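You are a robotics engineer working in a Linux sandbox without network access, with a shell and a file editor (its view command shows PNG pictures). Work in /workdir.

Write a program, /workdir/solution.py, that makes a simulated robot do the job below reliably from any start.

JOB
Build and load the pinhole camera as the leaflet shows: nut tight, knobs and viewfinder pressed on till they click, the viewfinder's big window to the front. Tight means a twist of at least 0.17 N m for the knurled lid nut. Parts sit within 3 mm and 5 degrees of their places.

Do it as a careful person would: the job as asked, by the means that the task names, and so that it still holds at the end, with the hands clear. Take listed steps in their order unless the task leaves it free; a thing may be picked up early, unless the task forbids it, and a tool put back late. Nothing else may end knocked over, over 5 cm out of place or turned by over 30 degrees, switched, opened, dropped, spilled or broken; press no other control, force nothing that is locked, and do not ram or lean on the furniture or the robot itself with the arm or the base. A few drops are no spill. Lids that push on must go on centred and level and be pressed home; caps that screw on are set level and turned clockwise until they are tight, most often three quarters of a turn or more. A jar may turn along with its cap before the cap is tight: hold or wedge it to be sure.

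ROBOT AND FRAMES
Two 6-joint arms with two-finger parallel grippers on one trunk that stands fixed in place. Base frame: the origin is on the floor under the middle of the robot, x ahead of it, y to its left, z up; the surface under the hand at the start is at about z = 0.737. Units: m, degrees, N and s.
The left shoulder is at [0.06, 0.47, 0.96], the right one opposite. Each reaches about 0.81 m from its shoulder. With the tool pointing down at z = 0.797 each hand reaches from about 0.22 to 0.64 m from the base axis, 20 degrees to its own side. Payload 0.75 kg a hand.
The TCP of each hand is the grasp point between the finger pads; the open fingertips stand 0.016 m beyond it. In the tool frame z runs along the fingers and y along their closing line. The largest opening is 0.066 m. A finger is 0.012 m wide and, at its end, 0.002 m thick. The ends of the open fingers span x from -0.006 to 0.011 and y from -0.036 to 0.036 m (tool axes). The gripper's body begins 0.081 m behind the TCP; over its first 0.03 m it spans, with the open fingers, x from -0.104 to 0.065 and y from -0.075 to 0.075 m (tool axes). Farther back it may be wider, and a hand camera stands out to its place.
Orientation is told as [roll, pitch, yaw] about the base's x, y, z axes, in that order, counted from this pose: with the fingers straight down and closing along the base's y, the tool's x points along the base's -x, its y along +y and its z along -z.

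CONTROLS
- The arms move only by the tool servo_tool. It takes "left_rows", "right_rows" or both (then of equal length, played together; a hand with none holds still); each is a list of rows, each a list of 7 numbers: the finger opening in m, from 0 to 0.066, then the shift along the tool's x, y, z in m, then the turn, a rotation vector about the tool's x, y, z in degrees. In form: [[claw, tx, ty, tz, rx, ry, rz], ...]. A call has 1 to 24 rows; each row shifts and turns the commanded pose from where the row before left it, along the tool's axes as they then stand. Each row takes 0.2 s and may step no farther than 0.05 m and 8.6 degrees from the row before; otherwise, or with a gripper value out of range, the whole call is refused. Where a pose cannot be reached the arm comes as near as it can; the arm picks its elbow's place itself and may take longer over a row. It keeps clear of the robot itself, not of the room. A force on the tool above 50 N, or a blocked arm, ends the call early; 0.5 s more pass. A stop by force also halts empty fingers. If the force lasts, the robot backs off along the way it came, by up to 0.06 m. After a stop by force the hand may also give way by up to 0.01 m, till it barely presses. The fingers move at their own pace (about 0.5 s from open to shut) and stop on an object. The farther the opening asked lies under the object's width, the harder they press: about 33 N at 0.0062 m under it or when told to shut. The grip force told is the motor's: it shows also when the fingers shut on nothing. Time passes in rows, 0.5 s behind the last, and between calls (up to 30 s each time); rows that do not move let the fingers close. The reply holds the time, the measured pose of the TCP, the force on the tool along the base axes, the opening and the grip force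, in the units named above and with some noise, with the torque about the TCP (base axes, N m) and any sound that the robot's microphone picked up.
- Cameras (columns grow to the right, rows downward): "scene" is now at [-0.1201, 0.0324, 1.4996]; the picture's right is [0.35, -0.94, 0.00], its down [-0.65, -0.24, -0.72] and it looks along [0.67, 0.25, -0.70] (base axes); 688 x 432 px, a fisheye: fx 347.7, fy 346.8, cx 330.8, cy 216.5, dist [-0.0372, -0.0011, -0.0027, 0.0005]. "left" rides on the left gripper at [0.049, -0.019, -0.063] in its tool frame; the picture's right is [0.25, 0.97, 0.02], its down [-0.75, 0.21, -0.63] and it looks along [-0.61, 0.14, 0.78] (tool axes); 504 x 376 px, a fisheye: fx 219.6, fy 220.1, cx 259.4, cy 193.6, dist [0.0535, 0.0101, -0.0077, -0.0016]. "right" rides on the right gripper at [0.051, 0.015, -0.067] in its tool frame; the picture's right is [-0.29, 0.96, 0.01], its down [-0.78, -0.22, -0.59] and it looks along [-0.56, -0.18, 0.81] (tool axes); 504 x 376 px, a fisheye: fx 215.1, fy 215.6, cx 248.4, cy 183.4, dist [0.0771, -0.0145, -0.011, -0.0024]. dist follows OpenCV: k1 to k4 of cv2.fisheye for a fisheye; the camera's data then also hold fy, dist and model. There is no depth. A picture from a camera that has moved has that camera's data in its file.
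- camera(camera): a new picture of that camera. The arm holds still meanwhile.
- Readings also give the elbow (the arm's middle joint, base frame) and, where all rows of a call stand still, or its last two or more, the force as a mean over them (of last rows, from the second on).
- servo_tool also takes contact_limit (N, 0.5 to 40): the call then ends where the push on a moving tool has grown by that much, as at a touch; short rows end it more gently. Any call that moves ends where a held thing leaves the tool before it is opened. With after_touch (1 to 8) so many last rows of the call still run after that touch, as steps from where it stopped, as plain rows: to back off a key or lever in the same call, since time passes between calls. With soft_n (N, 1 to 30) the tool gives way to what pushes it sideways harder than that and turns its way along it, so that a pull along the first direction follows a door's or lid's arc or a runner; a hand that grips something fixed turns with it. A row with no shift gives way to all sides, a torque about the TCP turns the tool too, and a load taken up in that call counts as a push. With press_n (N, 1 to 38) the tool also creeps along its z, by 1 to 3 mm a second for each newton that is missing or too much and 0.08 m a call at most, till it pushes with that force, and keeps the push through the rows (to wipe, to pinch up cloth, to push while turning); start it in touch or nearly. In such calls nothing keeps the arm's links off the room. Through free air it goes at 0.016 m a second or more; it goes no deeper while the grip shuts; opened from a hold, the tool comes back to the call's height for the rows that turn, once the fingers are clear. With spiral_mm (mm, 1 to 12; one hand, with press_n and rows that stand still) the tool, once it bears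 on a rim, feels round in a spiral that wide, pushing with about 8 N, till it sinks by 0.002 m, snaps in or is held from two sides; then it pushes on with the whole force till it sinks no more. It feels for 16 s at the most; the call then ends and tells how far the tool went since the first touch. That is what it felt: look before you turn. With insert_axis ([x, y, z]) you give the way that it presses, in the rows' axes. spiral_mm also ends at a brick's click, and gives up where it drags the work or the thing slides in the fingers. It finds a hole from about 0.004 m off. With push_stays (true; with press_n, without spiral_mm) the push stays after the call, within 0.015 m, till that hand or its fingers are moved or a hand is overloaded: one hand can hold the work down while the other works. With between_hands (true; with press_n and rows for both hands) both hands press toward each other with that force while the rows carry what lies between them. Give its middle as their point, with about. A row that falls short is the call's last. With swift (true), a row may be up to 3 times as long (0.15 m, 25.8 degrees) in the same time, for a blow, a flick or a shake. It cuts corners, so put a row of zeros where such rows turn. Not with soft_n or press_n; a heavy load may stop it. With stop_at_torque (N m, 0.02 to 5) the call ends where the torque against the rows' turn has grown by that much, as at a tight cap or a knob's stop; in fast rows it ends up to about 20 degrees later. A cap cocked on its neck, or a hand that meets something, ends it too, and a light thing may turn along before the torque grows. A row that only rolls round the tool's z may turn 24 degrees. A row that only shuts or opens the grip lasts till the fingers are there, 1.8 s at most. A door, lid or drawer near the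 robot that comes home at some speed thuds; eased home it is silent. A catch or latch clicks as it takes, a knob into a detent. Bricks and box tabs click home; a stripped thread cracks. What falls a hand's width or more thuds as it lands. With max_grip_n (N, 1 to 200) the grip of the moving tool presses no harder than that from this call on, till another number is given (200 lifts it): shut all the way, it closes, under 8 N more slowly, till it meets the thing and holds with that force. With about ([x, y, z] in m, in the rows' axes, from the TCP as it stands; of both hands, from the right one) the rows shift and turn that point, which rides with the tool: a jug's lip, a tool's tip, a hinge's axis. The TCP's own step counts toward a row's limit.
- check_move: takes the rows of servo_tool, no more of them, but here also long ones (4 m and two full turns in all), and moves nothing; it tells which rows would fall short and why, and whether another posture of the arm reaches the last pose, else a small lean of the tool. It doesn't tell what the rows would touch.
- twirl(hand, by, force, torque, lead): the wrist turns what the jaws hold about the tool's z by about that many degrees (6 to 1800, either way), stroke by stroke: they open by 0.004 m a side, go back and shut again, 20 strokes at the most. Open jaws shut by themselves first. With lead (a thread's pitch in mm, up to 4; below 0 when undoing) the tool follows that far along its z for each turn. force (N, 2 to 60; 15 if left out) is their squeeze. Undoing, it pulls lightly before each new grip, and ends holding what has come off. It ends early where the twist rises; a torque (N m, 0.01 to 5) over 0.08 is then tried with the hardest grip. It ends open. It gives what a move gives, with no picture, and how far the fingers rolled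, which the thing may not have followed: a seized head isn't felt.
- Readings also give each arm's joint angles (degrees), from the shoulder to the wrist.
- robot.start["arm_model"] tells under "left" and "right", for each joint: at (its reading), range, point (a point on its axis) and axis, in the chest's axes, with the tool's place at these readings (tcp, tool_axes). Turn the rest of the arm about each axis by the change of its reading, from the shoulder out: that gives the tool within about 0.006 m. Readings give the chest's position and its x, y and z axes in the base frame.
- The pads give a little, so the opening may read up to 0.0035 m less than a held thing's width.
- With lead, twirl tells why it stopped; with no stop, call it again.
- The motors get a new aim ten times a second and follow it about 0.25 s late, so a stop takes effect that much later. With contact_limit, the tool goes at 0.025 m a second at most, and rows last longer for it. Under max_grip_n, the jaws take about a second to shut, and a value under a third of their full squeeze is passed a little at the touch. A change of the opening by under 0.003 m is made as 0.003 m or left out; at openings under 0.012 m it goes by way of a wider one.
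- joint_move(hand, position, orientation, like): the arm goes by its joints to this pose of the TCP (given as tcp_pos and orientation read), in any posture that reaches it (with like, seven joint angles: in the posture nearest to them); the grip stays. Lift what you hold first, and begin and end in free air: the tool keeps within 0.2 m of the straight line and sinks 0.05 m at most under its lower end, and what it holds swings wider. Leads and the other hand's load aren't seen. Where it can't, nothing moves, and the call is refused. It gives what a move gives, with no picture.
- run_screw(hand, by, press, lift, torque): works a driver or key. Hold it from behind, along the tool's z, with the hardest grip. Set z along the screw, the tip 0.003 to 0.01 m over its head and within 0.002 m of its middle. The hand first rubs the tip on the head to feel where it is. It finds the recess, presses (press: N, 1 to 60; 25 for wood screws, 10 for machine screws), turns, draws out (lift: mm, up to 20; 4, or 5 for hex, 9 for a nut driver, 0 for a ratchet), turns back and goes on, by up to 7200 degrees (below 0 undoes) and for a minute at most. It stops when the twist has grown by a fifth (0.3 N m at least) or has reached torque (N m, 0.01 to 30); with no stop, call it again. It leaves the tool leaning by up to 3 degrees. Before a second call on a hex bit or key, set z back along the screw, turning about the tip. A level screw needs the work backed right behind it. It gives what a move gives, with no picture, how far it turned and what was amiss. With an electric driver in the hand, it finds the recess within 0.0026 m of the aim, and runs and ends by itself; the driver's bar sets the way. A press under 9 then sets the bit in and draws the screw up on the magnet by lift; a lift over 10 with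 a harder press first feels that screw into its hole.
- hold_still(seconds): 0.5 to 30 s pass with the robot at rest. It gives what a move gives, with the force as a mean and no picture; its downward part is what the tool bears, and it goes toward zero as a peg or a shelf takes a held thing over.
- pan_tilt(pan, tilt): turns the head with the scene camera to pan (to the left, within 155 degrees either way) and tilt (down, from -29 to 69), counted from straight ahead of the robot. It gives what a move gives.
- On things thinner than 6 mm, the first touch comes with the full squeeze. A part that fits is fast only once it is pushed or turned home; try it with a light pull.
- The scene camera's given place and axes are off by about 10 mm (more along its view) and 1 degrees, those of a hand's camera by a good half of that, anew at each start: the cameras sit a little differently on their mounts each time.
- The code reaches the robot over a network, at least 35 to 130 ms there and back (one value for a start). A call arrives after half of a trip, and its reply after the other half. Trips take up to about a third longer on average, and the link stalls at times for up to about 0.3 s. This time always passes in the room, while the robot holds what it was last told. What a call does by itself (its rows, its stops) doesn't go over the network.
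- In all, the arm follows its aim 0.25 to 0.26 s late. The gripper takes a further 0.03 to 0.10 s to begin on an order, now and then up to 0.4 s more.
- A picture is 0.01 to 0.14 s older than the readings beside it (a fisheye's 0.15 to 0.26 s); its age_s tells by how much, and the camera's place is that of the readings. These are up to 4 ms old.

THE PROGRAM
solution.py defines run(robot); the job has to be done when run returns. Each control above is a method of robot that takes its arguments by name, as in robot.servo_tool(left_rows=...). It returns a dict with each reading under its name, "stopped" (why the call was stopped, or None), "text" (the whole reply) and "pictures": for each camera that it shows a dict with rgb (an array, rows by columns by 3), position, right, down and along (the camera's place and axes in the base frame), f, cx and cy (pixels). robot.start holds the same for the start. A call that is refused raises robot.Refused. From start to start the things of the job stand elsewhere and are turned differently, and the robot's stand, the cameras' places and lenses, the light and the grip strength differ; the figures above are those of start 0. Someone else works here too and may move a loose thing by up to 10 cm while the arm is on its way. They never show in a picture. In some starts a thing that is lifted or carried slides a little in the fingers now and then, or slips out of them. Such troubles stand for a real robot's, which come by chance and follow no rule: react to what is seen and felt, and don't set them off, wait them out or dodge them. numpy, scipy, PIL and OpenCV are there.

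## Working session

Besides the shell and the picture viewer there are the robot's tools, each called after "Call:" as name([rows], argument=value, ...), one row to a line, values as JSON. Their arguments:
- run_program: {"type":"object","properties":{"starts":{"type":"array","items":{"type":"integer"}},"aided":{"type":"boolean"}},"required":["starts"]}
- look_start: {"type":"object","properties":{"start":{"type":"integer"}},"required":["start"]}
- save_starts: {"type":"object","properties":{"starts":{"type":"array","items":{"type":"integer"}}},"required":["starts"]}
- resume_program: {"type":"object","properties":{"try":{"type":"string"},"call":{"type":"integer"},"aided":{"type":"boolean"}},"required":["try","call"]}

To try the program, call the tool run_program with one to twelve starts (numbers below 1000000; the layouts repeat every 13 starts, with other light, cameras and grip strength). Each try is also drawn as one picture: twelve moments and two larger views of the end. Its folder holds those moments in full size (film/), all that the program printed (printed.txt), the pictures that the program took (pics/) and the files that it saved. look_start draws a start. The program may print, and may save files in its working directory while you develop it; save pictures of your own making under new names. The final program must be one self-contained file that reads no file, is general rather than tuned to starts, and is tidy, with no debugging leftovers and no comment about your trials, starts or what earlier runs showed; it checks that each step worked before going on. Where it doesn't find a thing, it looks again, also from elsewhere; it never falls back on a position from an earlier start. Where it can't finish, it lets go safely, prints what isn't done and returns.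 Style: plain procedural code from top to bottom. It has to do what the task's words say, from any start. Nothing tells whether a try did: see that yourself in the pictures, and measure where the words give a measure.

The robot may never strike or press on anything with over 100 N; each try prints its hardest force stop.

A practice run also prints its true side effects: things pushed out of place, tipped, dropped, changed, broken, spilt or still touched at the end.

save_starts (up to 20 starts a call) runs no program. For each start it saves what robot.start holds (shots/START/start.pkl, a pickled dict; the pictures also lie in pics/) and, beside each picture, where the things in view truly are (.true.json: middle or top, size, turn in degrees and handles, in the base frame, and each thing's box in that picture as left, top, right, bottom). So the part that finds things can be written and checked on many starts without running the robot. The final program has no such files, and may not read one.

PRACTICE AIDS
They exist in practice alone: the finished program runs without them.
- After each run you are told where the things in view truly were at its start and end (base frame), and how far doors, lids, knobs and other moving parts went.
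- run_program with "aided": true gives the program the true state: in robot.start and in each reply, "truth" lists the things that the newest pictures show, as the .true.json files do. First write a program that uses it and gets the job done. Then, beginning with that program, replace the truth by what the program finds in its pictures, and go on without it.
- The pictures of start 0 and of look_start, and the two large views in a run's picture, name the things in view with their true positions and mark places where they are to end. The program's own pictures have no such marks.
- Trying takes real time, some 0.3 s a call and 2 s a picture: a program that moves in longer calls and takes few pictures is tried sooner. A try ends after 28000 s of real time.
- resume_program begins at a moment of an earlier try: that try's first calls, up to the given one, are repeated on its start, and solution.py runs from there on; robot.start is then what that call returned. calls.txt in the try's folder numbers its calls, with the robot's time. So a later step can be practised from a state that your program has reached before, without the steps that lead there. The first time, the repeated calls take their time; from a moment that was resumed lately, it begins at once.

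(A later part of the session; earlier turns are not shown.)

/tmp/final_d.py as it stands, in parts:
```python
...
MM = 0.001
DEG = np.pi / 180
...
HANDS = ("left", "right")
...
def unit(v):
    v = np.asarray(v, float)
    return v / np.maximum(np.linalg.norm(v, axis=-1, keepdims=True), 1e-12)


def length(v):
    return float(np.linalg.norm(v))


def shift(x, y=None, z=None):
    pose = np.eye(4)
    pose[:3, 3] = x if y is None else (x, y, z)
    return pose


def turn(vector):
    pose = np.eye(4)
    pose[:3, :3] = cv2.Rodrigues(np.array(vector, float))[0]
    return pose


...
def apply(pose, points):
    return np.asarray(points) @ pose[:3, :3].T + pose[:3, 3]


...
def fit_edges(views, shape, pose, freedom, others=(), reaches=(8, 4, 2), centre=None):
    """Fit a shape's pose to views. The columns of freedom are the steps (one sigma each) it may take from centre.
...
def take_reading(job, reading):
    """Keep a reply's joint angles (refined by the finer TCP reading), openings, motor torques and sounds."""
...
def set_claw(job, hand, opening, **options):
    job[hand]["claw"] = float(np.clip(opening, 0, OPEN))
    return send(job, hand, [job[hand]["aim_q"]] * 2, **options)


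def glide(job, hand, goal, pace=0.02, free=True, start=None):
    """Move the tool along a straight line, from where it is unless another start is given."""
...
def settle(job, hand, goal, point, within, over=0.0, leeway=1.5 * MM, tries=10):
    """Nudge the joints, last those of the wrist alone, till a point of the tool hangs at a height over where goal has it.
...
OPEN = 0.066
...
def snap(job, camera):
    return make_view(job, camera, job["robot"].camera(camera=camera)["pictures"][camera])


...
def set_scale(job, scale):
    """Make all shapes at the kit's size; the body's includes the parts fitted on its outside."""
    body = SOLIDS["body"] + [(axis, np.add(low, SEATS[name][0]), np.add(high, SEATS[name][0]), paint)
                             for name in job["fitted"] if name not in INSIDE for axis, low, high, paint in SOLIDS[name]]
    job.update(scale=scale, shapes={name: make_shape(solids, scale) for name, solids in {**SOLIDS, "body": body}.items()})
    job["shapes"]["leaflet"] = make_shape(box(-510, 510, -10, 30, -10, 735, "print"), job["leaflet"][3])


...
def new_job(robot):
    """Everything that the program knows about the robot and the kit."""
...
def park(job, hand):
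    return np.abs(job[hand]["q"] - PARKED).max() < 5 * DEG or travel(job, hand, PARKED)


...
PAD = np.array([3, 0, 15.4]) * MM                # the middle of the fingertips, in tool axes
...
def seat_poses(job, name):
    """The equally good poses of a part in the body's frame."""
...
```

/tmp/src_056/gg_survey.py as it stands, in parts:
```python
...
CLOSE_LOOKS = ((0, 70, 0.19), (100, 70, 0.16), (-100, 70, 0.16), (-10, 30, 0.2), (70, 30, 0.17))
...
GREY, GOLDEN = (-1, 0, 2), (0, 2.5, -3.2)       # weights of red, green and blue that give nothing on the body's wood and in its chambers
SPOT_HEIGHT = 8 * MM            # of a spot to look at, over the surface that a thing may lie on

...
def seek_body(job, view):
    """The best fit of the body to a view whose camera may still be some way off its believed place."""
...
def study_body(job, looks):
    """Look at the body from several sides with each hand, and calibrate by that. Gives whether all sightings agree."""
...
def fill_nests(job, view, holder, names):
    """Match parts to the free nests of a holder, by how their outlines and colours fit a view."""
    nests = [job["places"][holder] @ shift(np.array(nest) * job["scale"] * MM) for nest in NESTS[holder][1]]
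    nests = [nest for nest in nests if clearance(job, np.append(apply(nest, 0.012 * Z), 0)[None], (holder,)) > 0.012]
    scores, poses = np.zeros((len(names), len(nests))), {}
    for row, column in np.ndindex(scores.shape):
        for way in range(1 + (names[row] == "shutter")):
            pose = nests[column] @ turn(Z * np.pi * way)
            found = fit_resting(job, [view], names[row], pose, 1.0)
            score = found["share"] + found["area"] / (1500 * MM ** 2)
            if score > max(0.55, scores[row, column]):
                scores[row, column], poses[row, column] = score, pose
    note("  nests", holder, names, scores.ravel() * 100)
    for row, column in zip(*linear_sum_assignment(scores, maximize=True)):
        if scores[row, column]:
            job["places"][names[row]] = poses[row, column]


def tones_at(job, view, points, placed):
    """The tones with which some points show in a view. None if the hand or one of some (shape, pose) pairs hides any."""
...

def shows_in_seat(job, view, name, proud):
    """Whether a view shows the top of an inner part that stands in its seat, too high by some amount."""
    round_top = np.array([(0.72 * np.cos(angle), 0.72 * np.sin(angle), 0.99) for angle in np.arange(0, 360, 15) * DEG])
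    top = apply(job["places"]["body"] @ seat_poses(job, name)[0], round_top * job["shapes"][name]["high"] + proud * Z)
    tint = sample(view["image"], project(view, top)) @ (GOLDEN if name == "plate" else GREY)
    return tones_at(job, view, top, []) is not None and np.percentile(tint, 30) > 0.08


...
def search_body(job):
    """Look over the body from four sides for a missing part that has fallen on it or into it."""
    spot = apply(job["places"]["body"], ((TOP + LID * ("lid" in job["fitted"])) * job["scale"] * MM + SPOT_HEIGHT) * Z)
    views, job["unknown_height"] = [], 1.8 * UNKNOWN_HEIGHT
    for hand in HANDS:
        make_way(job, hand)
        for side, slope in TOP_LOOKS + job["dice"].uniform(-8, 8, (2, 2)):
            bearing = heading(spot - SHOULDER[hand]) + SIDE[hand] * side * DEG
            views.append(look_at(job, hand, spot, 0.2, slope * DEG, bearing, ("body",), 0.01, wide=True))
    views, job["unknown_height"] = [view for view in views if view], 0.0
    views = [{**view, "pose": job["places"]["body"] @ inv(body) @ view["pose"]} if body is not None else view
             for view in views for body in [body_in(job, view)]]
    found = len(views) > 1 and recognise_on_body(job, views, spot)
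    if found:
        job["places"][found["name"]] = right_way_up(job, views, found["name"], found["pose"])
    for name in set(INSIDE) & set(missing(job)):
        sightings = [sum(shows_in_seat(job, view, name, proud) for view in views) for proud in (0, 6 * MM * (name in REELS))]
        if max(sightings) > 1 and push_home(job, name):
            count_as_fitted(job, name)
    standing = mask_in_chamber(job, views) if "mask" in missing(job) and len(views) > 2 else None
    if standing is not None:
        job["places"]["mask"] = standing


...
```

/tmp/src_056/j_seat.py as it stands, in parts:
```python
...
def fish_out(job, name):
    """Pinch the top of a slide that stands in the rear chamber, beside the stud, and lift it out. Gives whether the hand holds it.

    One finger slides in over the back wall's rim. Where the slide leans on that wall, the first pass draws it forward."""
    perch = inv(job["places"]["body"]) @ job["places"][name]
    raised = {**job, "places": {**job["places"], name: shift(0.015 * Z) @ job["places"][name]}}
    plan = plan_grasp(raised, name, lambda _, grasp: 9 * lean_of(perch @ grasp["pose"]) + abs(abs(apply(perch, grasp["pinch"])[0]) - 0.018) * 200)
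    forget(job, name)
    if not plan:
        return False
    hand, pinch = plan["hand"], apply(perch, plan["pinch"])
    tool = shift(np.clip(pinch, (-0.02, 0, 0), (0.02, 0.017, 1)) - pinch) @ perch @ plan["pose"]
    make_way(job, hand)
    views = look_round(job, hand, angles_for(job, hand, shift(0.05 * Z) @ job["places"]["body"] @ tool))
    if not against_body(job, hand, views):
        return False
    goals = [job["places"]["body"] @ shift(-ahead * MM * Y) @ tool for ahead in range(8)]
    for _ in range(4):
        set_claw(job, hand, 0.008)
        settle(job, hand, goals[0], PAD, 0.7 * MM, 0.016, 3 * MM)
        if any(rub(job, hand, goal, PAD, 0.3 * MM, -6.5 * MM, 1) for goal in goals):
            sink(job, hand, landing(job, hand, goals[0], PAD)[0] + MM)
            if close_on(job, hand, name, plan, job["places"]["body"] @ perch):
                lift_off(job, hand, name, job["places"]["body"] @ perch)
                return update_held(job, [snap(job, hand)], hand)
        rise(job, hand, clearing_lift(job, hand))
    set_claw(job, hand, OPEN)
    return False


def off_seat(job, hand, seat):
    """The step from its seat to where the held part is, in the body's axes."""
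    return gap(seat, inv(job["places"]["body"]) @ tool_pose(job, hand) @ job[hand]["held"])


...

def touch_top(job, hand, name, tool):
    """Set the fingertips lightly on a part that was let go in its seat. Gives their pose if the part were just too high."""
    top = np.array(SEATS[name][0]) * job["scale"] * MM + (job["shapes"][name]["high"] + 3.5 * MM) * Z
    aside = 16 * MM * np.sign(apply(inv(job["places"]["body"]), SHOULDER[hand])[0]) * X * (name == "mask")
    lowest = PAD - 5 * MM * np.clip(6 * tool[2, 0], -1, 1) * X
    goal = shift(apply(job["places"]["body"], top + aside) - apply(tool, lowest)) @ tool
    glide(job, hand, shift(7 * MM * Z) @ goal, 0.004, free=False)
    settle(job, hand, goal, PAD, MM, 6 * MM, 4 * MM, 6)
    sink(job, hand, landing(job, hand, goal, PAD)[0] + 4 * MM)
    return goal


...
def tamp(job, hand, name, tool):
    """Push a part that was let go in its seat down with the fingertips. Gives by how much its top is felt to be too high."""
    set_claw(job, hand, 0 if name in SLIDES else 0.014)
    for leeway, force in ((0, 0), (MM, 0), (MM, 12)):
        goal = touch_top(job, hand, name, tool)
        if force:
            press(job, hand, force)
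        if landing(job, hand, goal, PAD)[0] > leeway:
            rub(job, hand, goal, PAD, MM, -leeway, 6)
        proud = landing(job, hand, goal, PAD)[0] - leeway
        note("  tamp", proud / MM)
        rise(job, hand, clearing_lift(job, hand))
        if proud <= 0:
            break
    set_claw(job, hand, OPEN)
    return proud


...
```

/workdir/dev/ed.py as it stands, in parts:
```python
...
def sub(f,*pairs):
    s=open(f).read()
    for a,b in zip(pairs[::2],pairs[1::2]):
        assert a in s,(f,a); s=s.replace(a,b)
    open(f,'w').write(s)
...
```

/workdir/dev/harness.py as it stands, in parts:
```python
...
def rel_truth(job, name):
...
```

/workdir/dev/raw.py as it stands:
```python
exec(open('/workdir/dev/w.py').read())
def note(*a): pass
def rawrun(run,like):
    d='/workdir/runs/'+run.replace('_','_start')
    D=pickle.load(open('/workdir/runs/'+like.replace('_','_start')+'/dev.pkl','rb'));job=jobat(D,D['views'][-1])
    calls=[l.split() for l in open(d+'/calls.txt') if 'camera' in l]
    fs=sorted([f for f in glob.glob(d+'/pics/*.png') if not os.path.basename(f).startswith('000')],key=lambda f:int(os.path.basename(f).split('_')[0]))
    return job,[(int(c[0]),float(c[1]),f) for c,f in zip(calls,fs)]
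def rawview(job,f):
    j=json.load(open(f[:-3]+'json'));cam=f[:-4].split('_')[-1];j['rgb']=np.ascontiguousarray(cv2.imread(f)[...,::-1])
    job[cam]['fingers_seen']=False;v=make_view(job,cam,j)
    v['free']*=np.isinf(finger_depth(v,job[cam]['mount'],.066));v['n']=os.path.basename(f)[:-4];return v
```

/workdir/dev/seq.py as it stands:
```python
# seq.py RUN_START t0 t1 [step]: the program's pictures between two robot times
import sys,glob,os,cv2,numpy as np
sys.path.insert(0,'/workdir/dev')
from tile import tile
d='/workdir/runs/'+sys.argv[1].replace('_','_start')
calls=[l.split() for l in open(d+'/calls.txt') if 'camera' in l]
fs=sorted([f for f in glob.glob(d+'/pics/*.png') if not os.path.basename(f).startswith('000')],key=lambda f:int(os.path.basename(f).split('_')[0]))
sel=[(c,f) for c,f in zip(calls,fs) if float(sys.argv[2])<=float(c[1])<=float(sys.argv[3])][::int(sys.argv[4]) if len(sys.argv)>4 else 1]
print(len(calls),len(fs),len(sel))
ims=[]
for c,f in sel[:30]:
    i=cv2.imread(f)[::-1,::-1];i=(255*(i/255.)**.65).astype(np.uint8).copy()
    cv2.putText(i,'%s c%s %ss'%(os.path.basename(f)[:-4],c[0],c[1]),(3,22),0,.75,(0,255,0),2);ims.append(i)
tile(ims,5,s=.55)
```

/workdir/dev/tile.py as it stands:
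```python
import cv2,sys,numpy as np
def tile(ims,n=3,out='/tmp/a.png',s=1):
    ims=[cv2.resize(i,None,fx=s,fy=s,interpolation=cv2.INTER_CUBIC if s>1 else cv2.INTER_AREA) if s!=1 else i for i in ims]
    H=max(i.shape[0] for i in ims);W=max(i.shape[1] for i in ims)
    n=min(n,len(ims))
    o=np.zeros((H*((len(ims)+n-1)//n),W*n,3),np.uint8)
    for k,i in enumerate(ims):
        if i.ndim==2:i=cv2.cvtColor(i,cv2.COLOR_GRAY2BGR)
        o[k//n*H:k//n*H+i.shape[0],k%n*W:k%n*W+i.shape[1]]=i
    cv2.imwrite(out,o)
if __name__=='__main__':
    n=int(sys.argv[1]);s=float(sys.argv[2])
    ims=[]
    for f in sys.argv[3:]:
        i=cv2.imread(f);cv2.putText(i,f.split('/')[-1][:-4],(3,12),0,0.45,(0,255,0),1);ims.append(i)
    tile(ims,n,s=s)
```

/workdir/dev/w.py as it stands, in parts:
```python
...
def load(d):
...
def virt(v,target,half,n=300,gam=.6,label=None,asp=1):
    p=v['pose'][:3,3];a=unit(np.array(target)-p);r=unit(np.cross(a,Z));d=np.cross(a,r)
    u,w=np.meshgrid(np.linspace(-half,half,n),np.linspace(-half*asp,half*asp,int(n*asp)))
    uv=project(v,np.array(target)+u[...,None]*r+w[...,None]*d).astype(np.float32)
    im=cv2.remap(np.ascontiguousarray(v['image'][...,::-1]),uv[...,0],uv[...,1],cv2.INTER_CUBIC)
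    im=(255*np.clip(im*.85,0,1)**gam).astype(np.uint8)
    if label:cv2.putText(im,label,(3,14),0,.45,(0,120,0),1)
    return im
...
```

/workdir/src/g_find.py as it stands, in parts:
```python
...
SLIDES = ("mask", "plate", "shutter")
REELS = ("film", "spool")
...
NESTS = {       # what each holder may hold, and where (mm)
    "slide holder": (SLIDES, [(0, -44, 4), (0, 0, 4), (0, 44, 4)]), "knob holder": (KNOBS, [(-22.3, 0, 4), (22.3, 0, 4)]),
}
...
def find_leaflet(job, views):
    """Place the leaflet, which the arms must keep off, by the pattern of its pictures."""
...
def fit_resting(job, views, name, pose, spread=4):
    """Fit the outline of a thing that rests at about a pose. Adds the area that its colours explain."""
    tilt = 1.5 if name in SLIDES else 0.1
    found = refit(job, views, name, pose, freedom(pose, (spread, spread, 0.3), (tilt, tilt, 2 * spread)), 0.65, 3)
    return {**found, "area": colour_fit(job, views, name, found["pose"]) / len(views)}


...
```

View /tmp/a.png

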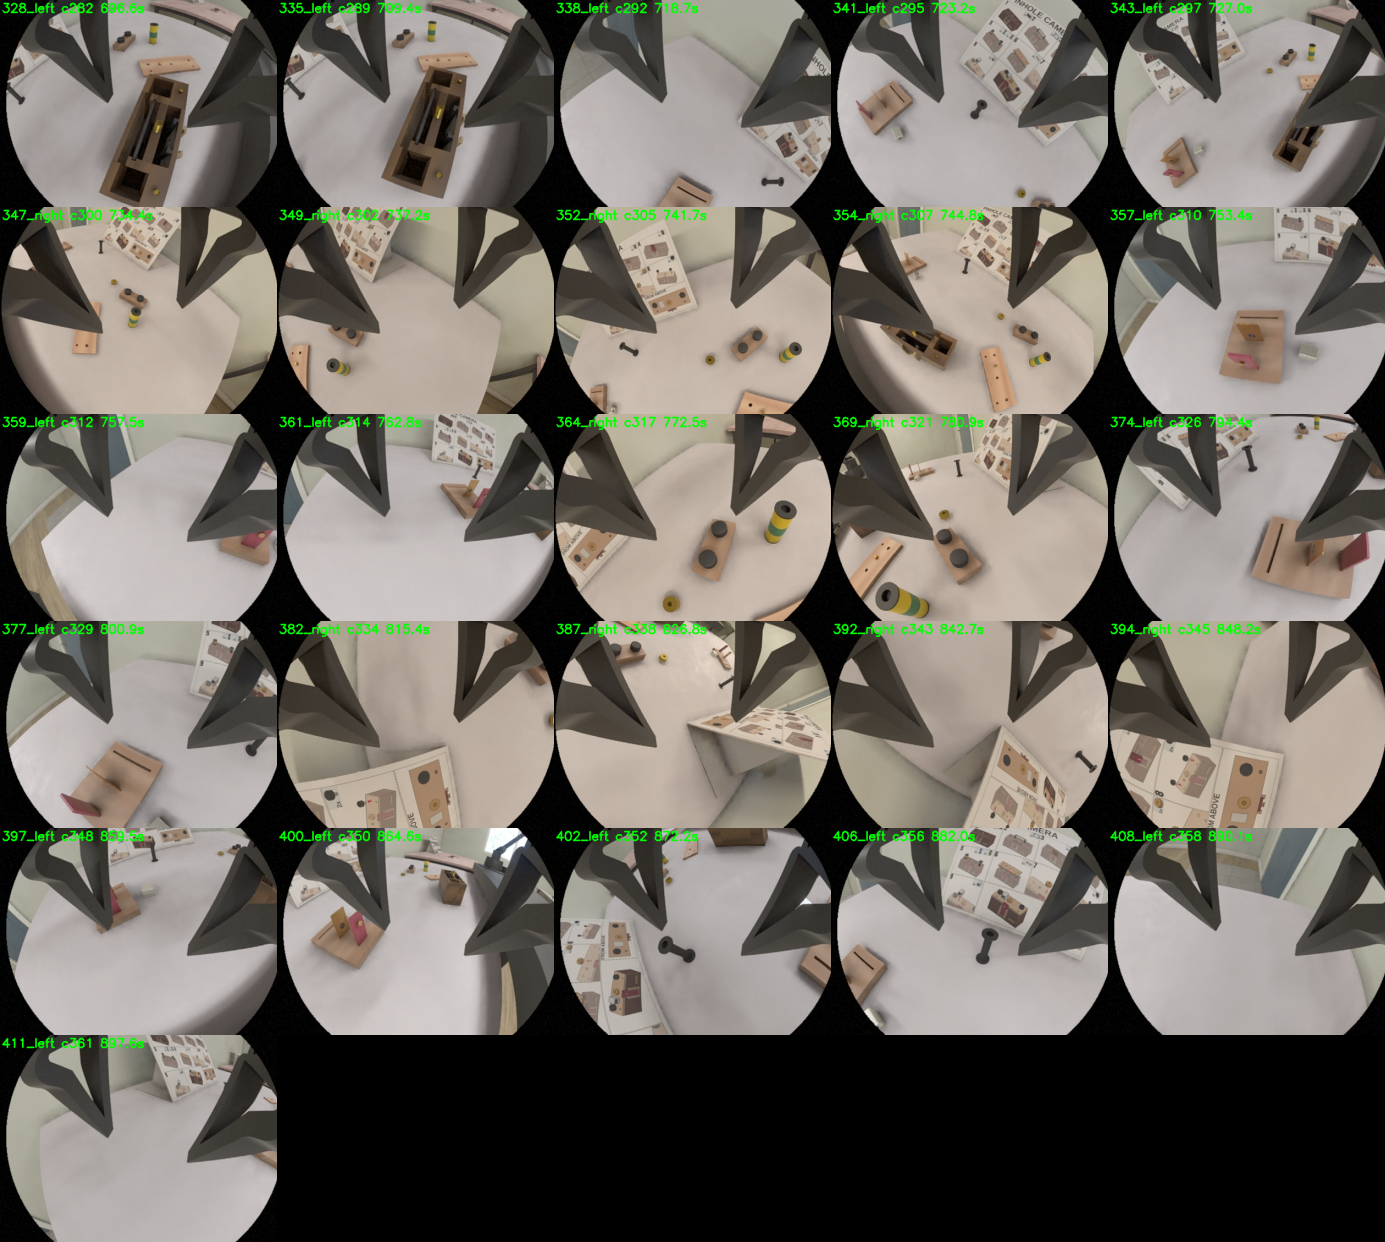

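```bash
cd /workdir && cat > /tmp/t3.py <<'E'
exec(open('/workdir/dev/raw.py').read())
job,P=rawrun('056_137','052_202');H=job['places']['slide holder'];ims=[]
for c,t,f in P:
    if not (30<c<580): continue
    j=json.load(open(f[:-3]+'json'));e=np.array(j['position'])-apply(H,.03*Z)
    if not(abs(length(e)-.19)<.02 and abs(np.arcsin(unit(e)[2])/DEG-58)<7 and unit(-e)@j['along']>.85): continue
    v=rawview(job,f);job['places']={}
    best=max((fit_edges([v],job['shapes']['slide holder'],shift(job['dice'].normal(size=3)*.008)@H,np.diag([.02]*3+[.06]*3),reaches=(16,10,5,3,2)) for _ in range(12)),key=lambda r:r['share'])
    job['places']['slide holder']=best['pose'];out=[]
    for name in SLIDES:
        for nest in NESTS['slide holder'][1]:
            r=fit_resting(job,[v],name,best['pose']@shift(np.array(nest)*job['scale']*MM),1.0);out.append('%d%+d'%(r['share']*100,r['area']/15e-6))
        out.append('|')
    print(c,v['n'],'%.2f'%best['share'],' '.join(out))
    ims.append(virt(v,apply(best['pose'],.03*Z),.09,230,label=str(c)))
tile(ims[:12],6,out='/tmp/b.png')
E
python3 /tmp/t3.py; python3 dev/seq.py 056_143 1160 1330
```

```text
62 082_left 0.84 96+57 14-11 7-21 | 25-81 68-40 70-12 | 29-76 66-51 54+0 |
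310 357_left 0.88 5-60 16-16 6-18 | 19-65 65-44 53-11 | 7-93 64-53 65+1 |
329 377_left 0.88 20-22 32+0 24-1 | 21-49 79-6 80-10 | 20-45 59-15 84+5 |
393 445_left 0.83 3-61 22-21 5-20 | 15-65 71-42 73-12 | 6-97 68-52 79+0 |
408 460_left 0.92 46+6 29+6 3-18 | 65-7 78-4 76-9 | 73-16 89-5 85+14 |
475 530_left 0.86 3-49 8-23 18-7 | 20-62 91-18 75-12 | 6-94 77-47 85+4 |
485 541_left 0.89 20-23 33+5 19-5 | 26-47 84-9 81-8 | 21-34 65-18 85+11 |
555 613_left 0.86 4-51 21-16 7-20 | 18-61 87-15 58-12 | 4-96 67-52 54+0 |
223 223 33
```

View /tmp/b.png

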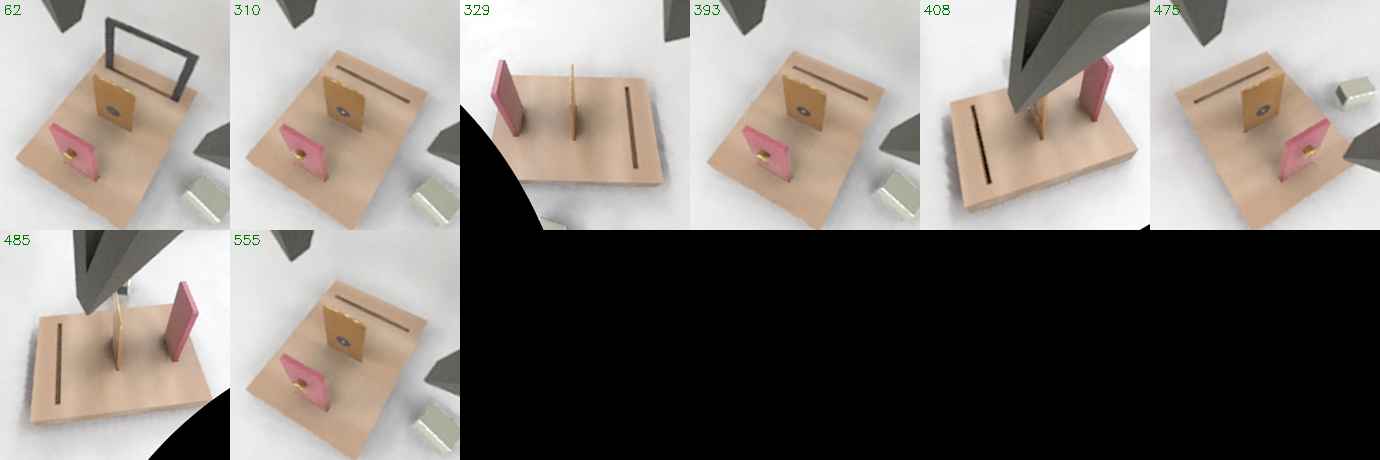

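View /tmp/a.png

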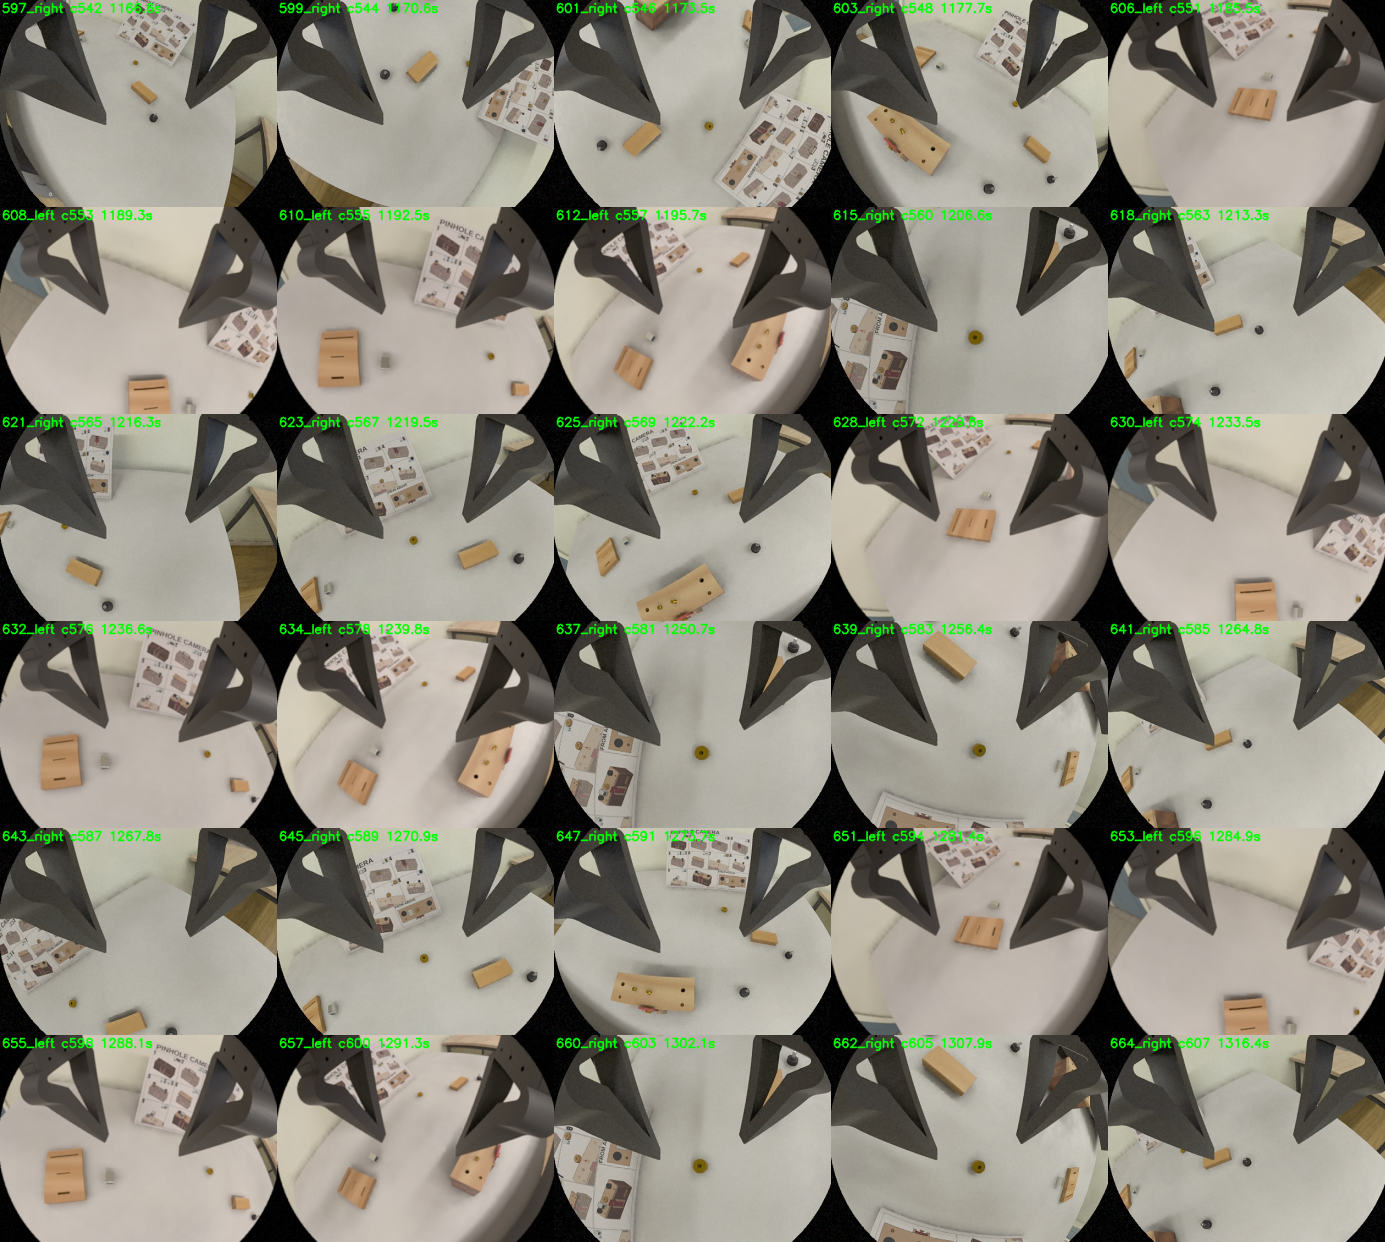

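```bash
cd /workdir && grep -n "touch_top(\|shows_in_seat(" src/*.py | cut -c1-170; python3 - <<'E'
exec(open('dev/ed.py').read())
sub('src/gg_survey.py',
'''SPOT_HEIGHT = 8 * MM ''','''ON_RIM = np.mgrid[-6:7:2, -6:7:2, 6:7].reshape(3, -1).T * MM      # where the top of a reel may hang, counted from its place
SPOT_HEIGHT = 8 * MM ''',
'''            score = found["share"] + found["area"] / (1500 * MM ** 2)
            if score > max(0.55, scores[row, column]):
''','''            score = found["share"] + found["area"] / (1500 * MM ** 2)
            if names[row] == "plate" and found["share"] > 0.6:          # its brass may look just like the holder's wood
                score = max(score, 0.56)
            if score > max(0.55, scores[row, column]):
''',
'''def shows_in_seat(job, view, name, proud):
    """Whether a view shows the top of an inner part that stands in its seat, too high by some amount."""''',
'''def shows_in_seat(job, view, name, offset):
    """Whether a view shows the top of an inner part that stands in its seat, at an offset from its place."""''',
'''    top = apply(job["places"]["body"] @ seat_poses(job, name)[0], round_top * job["shapes"][name]["high"] + proud * Z)
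''','''    top = apply(job["places"]["body"] @ shift(offset) @ seat_poses(job, name)[0], round_top * job["shapes"][name]["high"])
''',
'''    return tones_at(job, view, top, []) is not None and np.percentile(tint, 30) > 0.08
''','''    return np.percentile(tint, 30) > 0.08 and tones_at(job, view, top, []) is not None


def hung_aside(job, view, name):
    """How far off the middle of its chamber a view shows a reel whose upper flange hangs on the rim."""
    return np.mean([offset for offset in ON_RIM if shows_in_seat(job, view, name, offset)] or [0 * X], 0) * (1, 1, 0)
''',
'''        sightings = [sum(shows_in_seat(job, view, name, proud) for view in views) for proud in (0, 6 * MM * (name in REELS))]
''','''        sightings = [sum(shows_in_seat(job, view, name, offset) for view in views) for offset in (0 * X, *(ON_RIM if name in REELS else ()))]
''')
sub('src/j_seat.py',
'''def touch_top(job, hand, name, tool):
    """Set the fingertips lightly on a part that was let go in its seat. Gives their pose if the part were just too high."""''',
'''def touch_top(job, hand, name, tool, offset=0 * X):
    """Set the fingertips lightly on a part that was let go in its seat, or whose top is off that by some offset.

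    Gives their pose if the part were in line and just too high."""''',
'''    glide(job, hand, shift(7 * MM * Z) @ goal, 0.004, free=False)
    settle(job, hand, goal, PAD, MM, 6 * MM, 4 * MM, 6)
''','''    aim = shift(job["places"]["body"][:3, :3] @ offset) @ goal
    glide(job, hand, shift(7 * MM * Z) @ aim, 0.004, free=False)
    settle(job, hand, aim, PAD, MM, 6 * MM, 4 * MM, 6)
''',
'''    """Push a part that was let go in its seat down with the fingertips. Gives by how much its top is felt to be too high."""
    set_claw(job, hand, 0 if name in SLIDES else 0.014)
    for leeway, force in ((0, 0), (MM, 0), (MM, 12)):
        goal = touch_top(job, hand, name, tool)
''','''    """Push a part that was let go in its seat down with the fingertips. Gives by how much its top is felt to be too high.

    A reel that hangs on the rim is drawn to the middle of its chamber."""
    offset = 0 * X
    for leeway, force in ((0, 0), (MM, 0), (MM, 12)):
        set_claw(job, hand, 0 if name in SLIDES else 0.014)
        goal = touch_top(job, hand, name, tool, offset)
''',
'''        if proud <= 0:
            break
    set_claw(job, hand, OPEN)
    return proud
''','''        set_claw(job, hand, OPEN)
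        if proud <= 0:
            break
        if name in REELS:
            offset = hung_aside(job, snap(job, hand), name)
            note("  hung", offset / MM)
    return proud
''')
E
cat > /tmp/t2.py <<'E'
exec(open('/workdir/dev/raw.py').read())
job,P=rawrun('056_136','052_201');job['fitted']=['mask','plate','shutter','film'];set_scale(job,job['scale'])
B=shift(.337,-.003,job['table'])@turn(Z*-77*DEG)
for c,t,f in P:
    if not (c==433 or 473<c<620 or 100<c<130 or 240<c<300): continue
    j=json.load(open(f[:-3]+'json'));e=np.array(j['position'])-apply(B,.08*Z)
    if c not in(433,1588) and not(length(e)<.25 and unit(-e)@j['along']>.8): continue
    v=rawview(job,f);job['places']={'body':B};r=seek_body(job,v)
    if r['share']<.55: continue
    job['places']['body']=r['pose']
    print(c,round(np.arcsin(unit(e)[2])/DEG),[(sum(shows_in_seat(job,v,n,o) for o in ON_RIM),(hung_aside(job,v,n)[:2]/MM).round(1).tolist()) for n in('spool','film')])
E
python3 /tmp/t2.py | sed 's/np.int64//g'
cat > /tmp/stop.py <<'E'
def main(robot):
    r = robot.camera(camera='left'); pics = dict(r['pictures'])
    r = robot.camera(camera='right'); pics.update(r['pictures'])
    robot.start = {**robot.hold_still(seconds=0.5), 'pictures': pics}
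    job = new_job(robot)
    job['dice'] = np.random.default_rng()
    job['fitted'] = ['mask', 'plate', 'shutter', 'film']; set_scale(job, 1.0)
    for hand in HANDS: park(job, hand)
    take_reading(job, robot.pan_tilt(pan=0, tilt=45))
    job.update(overview=snap(job, 'scene')); find_leaflet(job, [job['overview']])
    job['places']['body'] = job['work_spot'] = shift(.337, -.003, job['table']) @ turn(Z * -77 * DEG)
    note('studied', study_body(job, CLOSE_LOOKS))
    job['unknown_height'] = 0.0
    for k in range(3):
        if 'spool' not in job['fitted']: search_body(job)
        note('RESULT', job['fitted'], rel_truth(job, 'spool'))
    snap(job, 'right'); note('RESULT', rel_truth(job, 'spool'))
def recognise_on_body(job, views, spot): return None
E
python3 build.py /tmp/stop.py
```

```text
src/gg_survey.py:278:def shows_in_seat(job, view, name, proud):
src/gg_survey.py:325:        sightings = [sum(shows_in_seat(job, view, name, proud) for view in views) for proud in (0, 6 * MM * (name in REELS))]
src/j_seat.py:181:def touch_top(job, hand, name, tool):
src/j_seat.py:225:        goal = touch_top(job, hand, name, tool)
src/k_fasten.py:188:        touch_top(job, hand, name, tool)
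104 62 [((0), [0.0, 0.0]), ((0), [0.0, 0.0])]
106 62 [((0), [0.0, 0.0]), ((0), [0.0, 0.0])]
109 61 [((0), [0.0, 0.0]), ((0), [0.0, 0.0])]
111 30 [((0), [0.0, 0.0]), ((0), [0.0, 0.0])]
113 24 [((0), [0.0, 0.0]), ((0), [0.0, 0.0])]
116 65 [((0), [0.0, 0.0]), ((0), [0.0, 0.0])]
118 57 [((0), [0.0, 0.0]), ((12), [-4.3, 2.8])]
120 77 [((0), [0.0, 0.0]), ((0), [0.0, 0.0])]
123 36 [((0), [0.0, 0.0]), ((0), [0.0, 0.0])]
126 27 [((0), [0.0, 0.0]), ((0), [0.0, 0.0])]
242 62 [((0), [0.0, 0.0]), ((0), [0.0, 0.0])]
248 61 [((0), [0.0, 0.0]), ((0), [0.0, 0.0])]
269 30 [((0), [0.0, 0.0]), ((0), [0.0, 0.0])]
272 34 [((0), [0.0, 0.0]), ((0), [0.0, 0.0])]
298 19 [((0), [0.0, 0.0]), ((0), [0.0, 0.0])]
433 71 [((11), [4.2, 0.7]), ((0), [0.0, 0.0])]
479 62 [((21), [3.0, 1.8]), (0, [0.0, 0.0])]
499 51 [((15), [3.6, 2.3]), ((14), [4.1, -2.3])]
501 64 [((0), [0.0, 0.0]), ((39), [0.8, 1.1])]
504 37 [((0), [0.0, 0.0]), ((25), [-2.4, -1.0])]
538 67 [((14), [4.4, 1.4]), ((0), [0.0, 0.0])]
540 36 [((20), [3.3, -0.8]), ((13), [-1.2, 2.3])]
543 60 [((12), [4.0, 3.0]), ((14), [3.0, -2.6])]
546 39 [((5), [-0.8, 4.8]), ((12), [2.5, 1.3])]
554 60 [((18), [3.2, 2.4]), (0, [0.0, 0.0])]
566 27 [((19), [3.7, -1.2]), ((0), [0.0, 0.0])]
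568 34 [((19), [3.7, -1.2]), ((0), [0.0, 0.0])]
571 53 [((0), [0.0, 0.0]), ((0), [0.0, 0.0])]
584 47 [((19), [3.7, -0.6]), (0, [0.0, 0.0])]
587 56 [((15), [4.3, 1.7]), ((15), [3.5, -2.7])]
607 72 [((13), [4.3, 2.0]), ((31), [-0.2, -1.7])]
609 53 [((17), [4.0, -0.2]), ((34), [-0.5, 1.4])]
613 63 [((13), [4.2, 2.6]), ((16), [3.0, -2.0])]
615 54 [((0), [0.0, 0.0]), ((21), [2.6, 1.5])]
3091 lines
```

Call:
resume_program(try="056_start136", call=473, aided=true)

```text
start 136: the program ran to its end; ended at 1197 s after 88 calls; force stops 0; side effects: none; picture: runs/057_start136/film.png
truly, at the start (base frame, m): pinhole camera body middle [0.499, 0.166, 0.788], turned 109.0 degrees; film roll middle [0.732, 0.355, 0.773], turned -72.0 degrees; empty spool middle [0.722, -0.263, 0.773], turned -102.0 degrees; frame mask middle [0.5, 0.384, 0.778], turned 120.0 degrees; pinhole plate middle [0.461, 0.361, 0.778], turned -60.0 degrees; shutter slide middle [0.417, 0.336, 0.78], turned -60.0 degrees; camera lid middle [0.632, 0.118, 0.748], turned 114.0 degrees; knurled lid nut middle [0.463, -0.053, 0.747], turned 46.0 degrees; winding knob middle [0.538, -0.191, 0.759], turned 62.0 degrees; winding knob middle [0.561, -0.232, 0.759], turned 1.0 degrees; viewfinder middle [0.624, 0.285, 0.752], turned 36.0 degrees; knob holder middle [0.549, -0.212, 0.75], turned -61.0 degrees; slide holder middle [0.46, 0.361, 0.749], turned -60.0 degrees
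truly, at the end (base frame, m): pinhole camera body middle [0.331, -0.002, 0.788], turned -77.0 degrees; film roll middle [0.329, 0.058, 0.779], turned 136.0 degrees; empty spool middle [0.355, -0.058, 0.779], turned -154.0 degrees; frame mask middle [0.346, 0.001, 0.78], turned 103.0 degrees; pinhole plate middle [0.314, -0.006, 0.78], turned -77.0 degrees; shutter slide middle [0.302, -0.009, 0.797], turned -77.0 degrees; camera lid middle [0.632, 0.118, 0.748], turned 114.0 degrees; knurled lid nut middle [0.463, -0.053, 0.747], turned 46.0 degrees; winding knob middle [0.538, -0.191, 0.759], turned 62.0 degrees; winding knob middle [0.561, -0.232, 0.759], turned 1.0 degrees; viewfinder middle [0.624, 0.285, 0.752], turned 36.0 degrees; knob holder middle [0.549, -0.212, 0.75], turned -61.0 degrees; slide holder middle [0.459, 0.361, 0.749], turned -60.0 degrees
```

```bash
cd /workdir && ls && ls src && grep -n "shows_in_seat\|hung_aside\|ON_RIM" -r src | head -40
```

```text
build.py
dev
lay.py
n
pics
runs
s
shots
solution.py
src
start0
a_geom.py
b_shapes.py
c_vision.py
d_arm.py
e_look.py
f_space.py
g_find.py
gg_survey.py
h_grasp.py
i_handle.py
ii_over.py
j_seat.py
k_fasten.py
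m_main.py
src/gg_survey.py:8:ON_RIM = np.mgrid[-6:7:2, -6:7:2, 6:7].reshape(3, -1).T * MM      # where the top of a reel may hang, counted from its place
src/gg_survey.py:281:def shows_in_seat(job, view, name, offset):
src/gg_survey.py:289:def hung_aside(job, view, name):
src/gg_survey.py:291:    return np.mean([offset for offset in ON_RIM if shows_in_seat(job, view, name, offset)] or [0 * X], 0) * (1, 1, 0)
src/gg_survey.py:333:        sightings = [sum(shows_in_seat(job, view, name, offset) for view in views) for offset in (0 * X, *(ON_RIM if name in REELS else ()))]
src/j_seat.py:243:            offset = hung_aside(job, snap(job, hand), name)
```

```bash
cd /workdir && ./n 057_136 2>&1 | head -60
```

```text
10 body right 0.778 0.0624 1.01 749 [335.8 -4.5] -79.9
12 body right 0.773 0.219 1.05 739 [337.4 -1.1] -78.4
15 body right 0.824 0.251 1.05 739 [337.4 -1.1] -77.9
17 body right 0.809 0.33 1.05 740 [337.6 -1.3] -77.4
19 body right 0.794 0.465 1.05 739 [337.4 -1.8] -77.4
23 body left 0.807 0.522 1.05 739 [334.4 0] -77
25 body left 0.803 0.511 1.05 739 [334.5 -0.1] -77.1
28 body left 0.751 0.514 1.05 739 [334.3 0] -77
30 body left 0.805 0.697 1.05 739 [333.5 0] -76.7
33 body left 0.851 0.79 1.06 739 [332.6 0.3] -76.5
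33 studied True
44 place body 0.751 408 [-1 -0.7 0.4] [-0.3 0.1 -0.1]
51 rub 3.67 [0.4 -0.9 -0.1] -3.63
52 rub 3.56 [-0.9 -2.4 1.9] -4.02
53 rub 3.59 [1.5 0.2 -2.2] -3.04
54 rub 3.68 [0 -1.3 0.7] -5.62
55 rub 3.49 [1.2 -1.2 -1.9] -2.62
56 rub 3.6 [1.8 0 -2.7] -3.14
57 rub 3.61 [1.6 0.3 -0.7] -3.76
57 tamp 3.61
60 hung [2.9 1.8 0]
65 rub 3.57 [-3 2.5 0] -3.58
66 rub 3.07 [2.9 0.4 -1.8] -2.82
67 rub 3.27 [-0.3 0.6 1.2] -3.87
68 rub 2.97 [-1.7 0.2 -1.3] -3.13
69 rub 3.48 [0.4 2 -1] -2.81
70 rub 3.19 [-2.5 0.6 -2.9] -3.87
71 rub 3.49 [-1.4 1.8 2.4] -3.34
71 tamp 2.49
74 hung [2.8 1.3 0]
80 press 3 [1.1 2.5 13.8] [60.7 8.2 78.5]
82 rub 3.07 [-1.3 1.5 0] -3.44
83 rub 2.35 [0.8 -1.6 0] -2.8
84 rub 1.38 [-0.2 0.2 -0.7] -1.86
85 rub -1.31 [-3.1 2.1 0.5] -2.2
85 tamp -2.31
87 RESULT ['mask' 'plate' 'shutter' 'film' 'spool'] TRUE off [0.8 0.2 0] yaw -77 tilt 0
87 RESULT ['mask' 'plate' 'shutter' 'film' 'spool'] TRUE off [0.8 0.2 0] yaw -77 tilt 0
87 RESULT ['mask' 'plate' 'shutter' 'film' 'spool'] TRUE off [0.8 0.2 0] yaw -77 tilt 0
88 RESULT TRUE off [0.8 0.2 0] yaw -77 tilt 0
88 cpu 12.8
```

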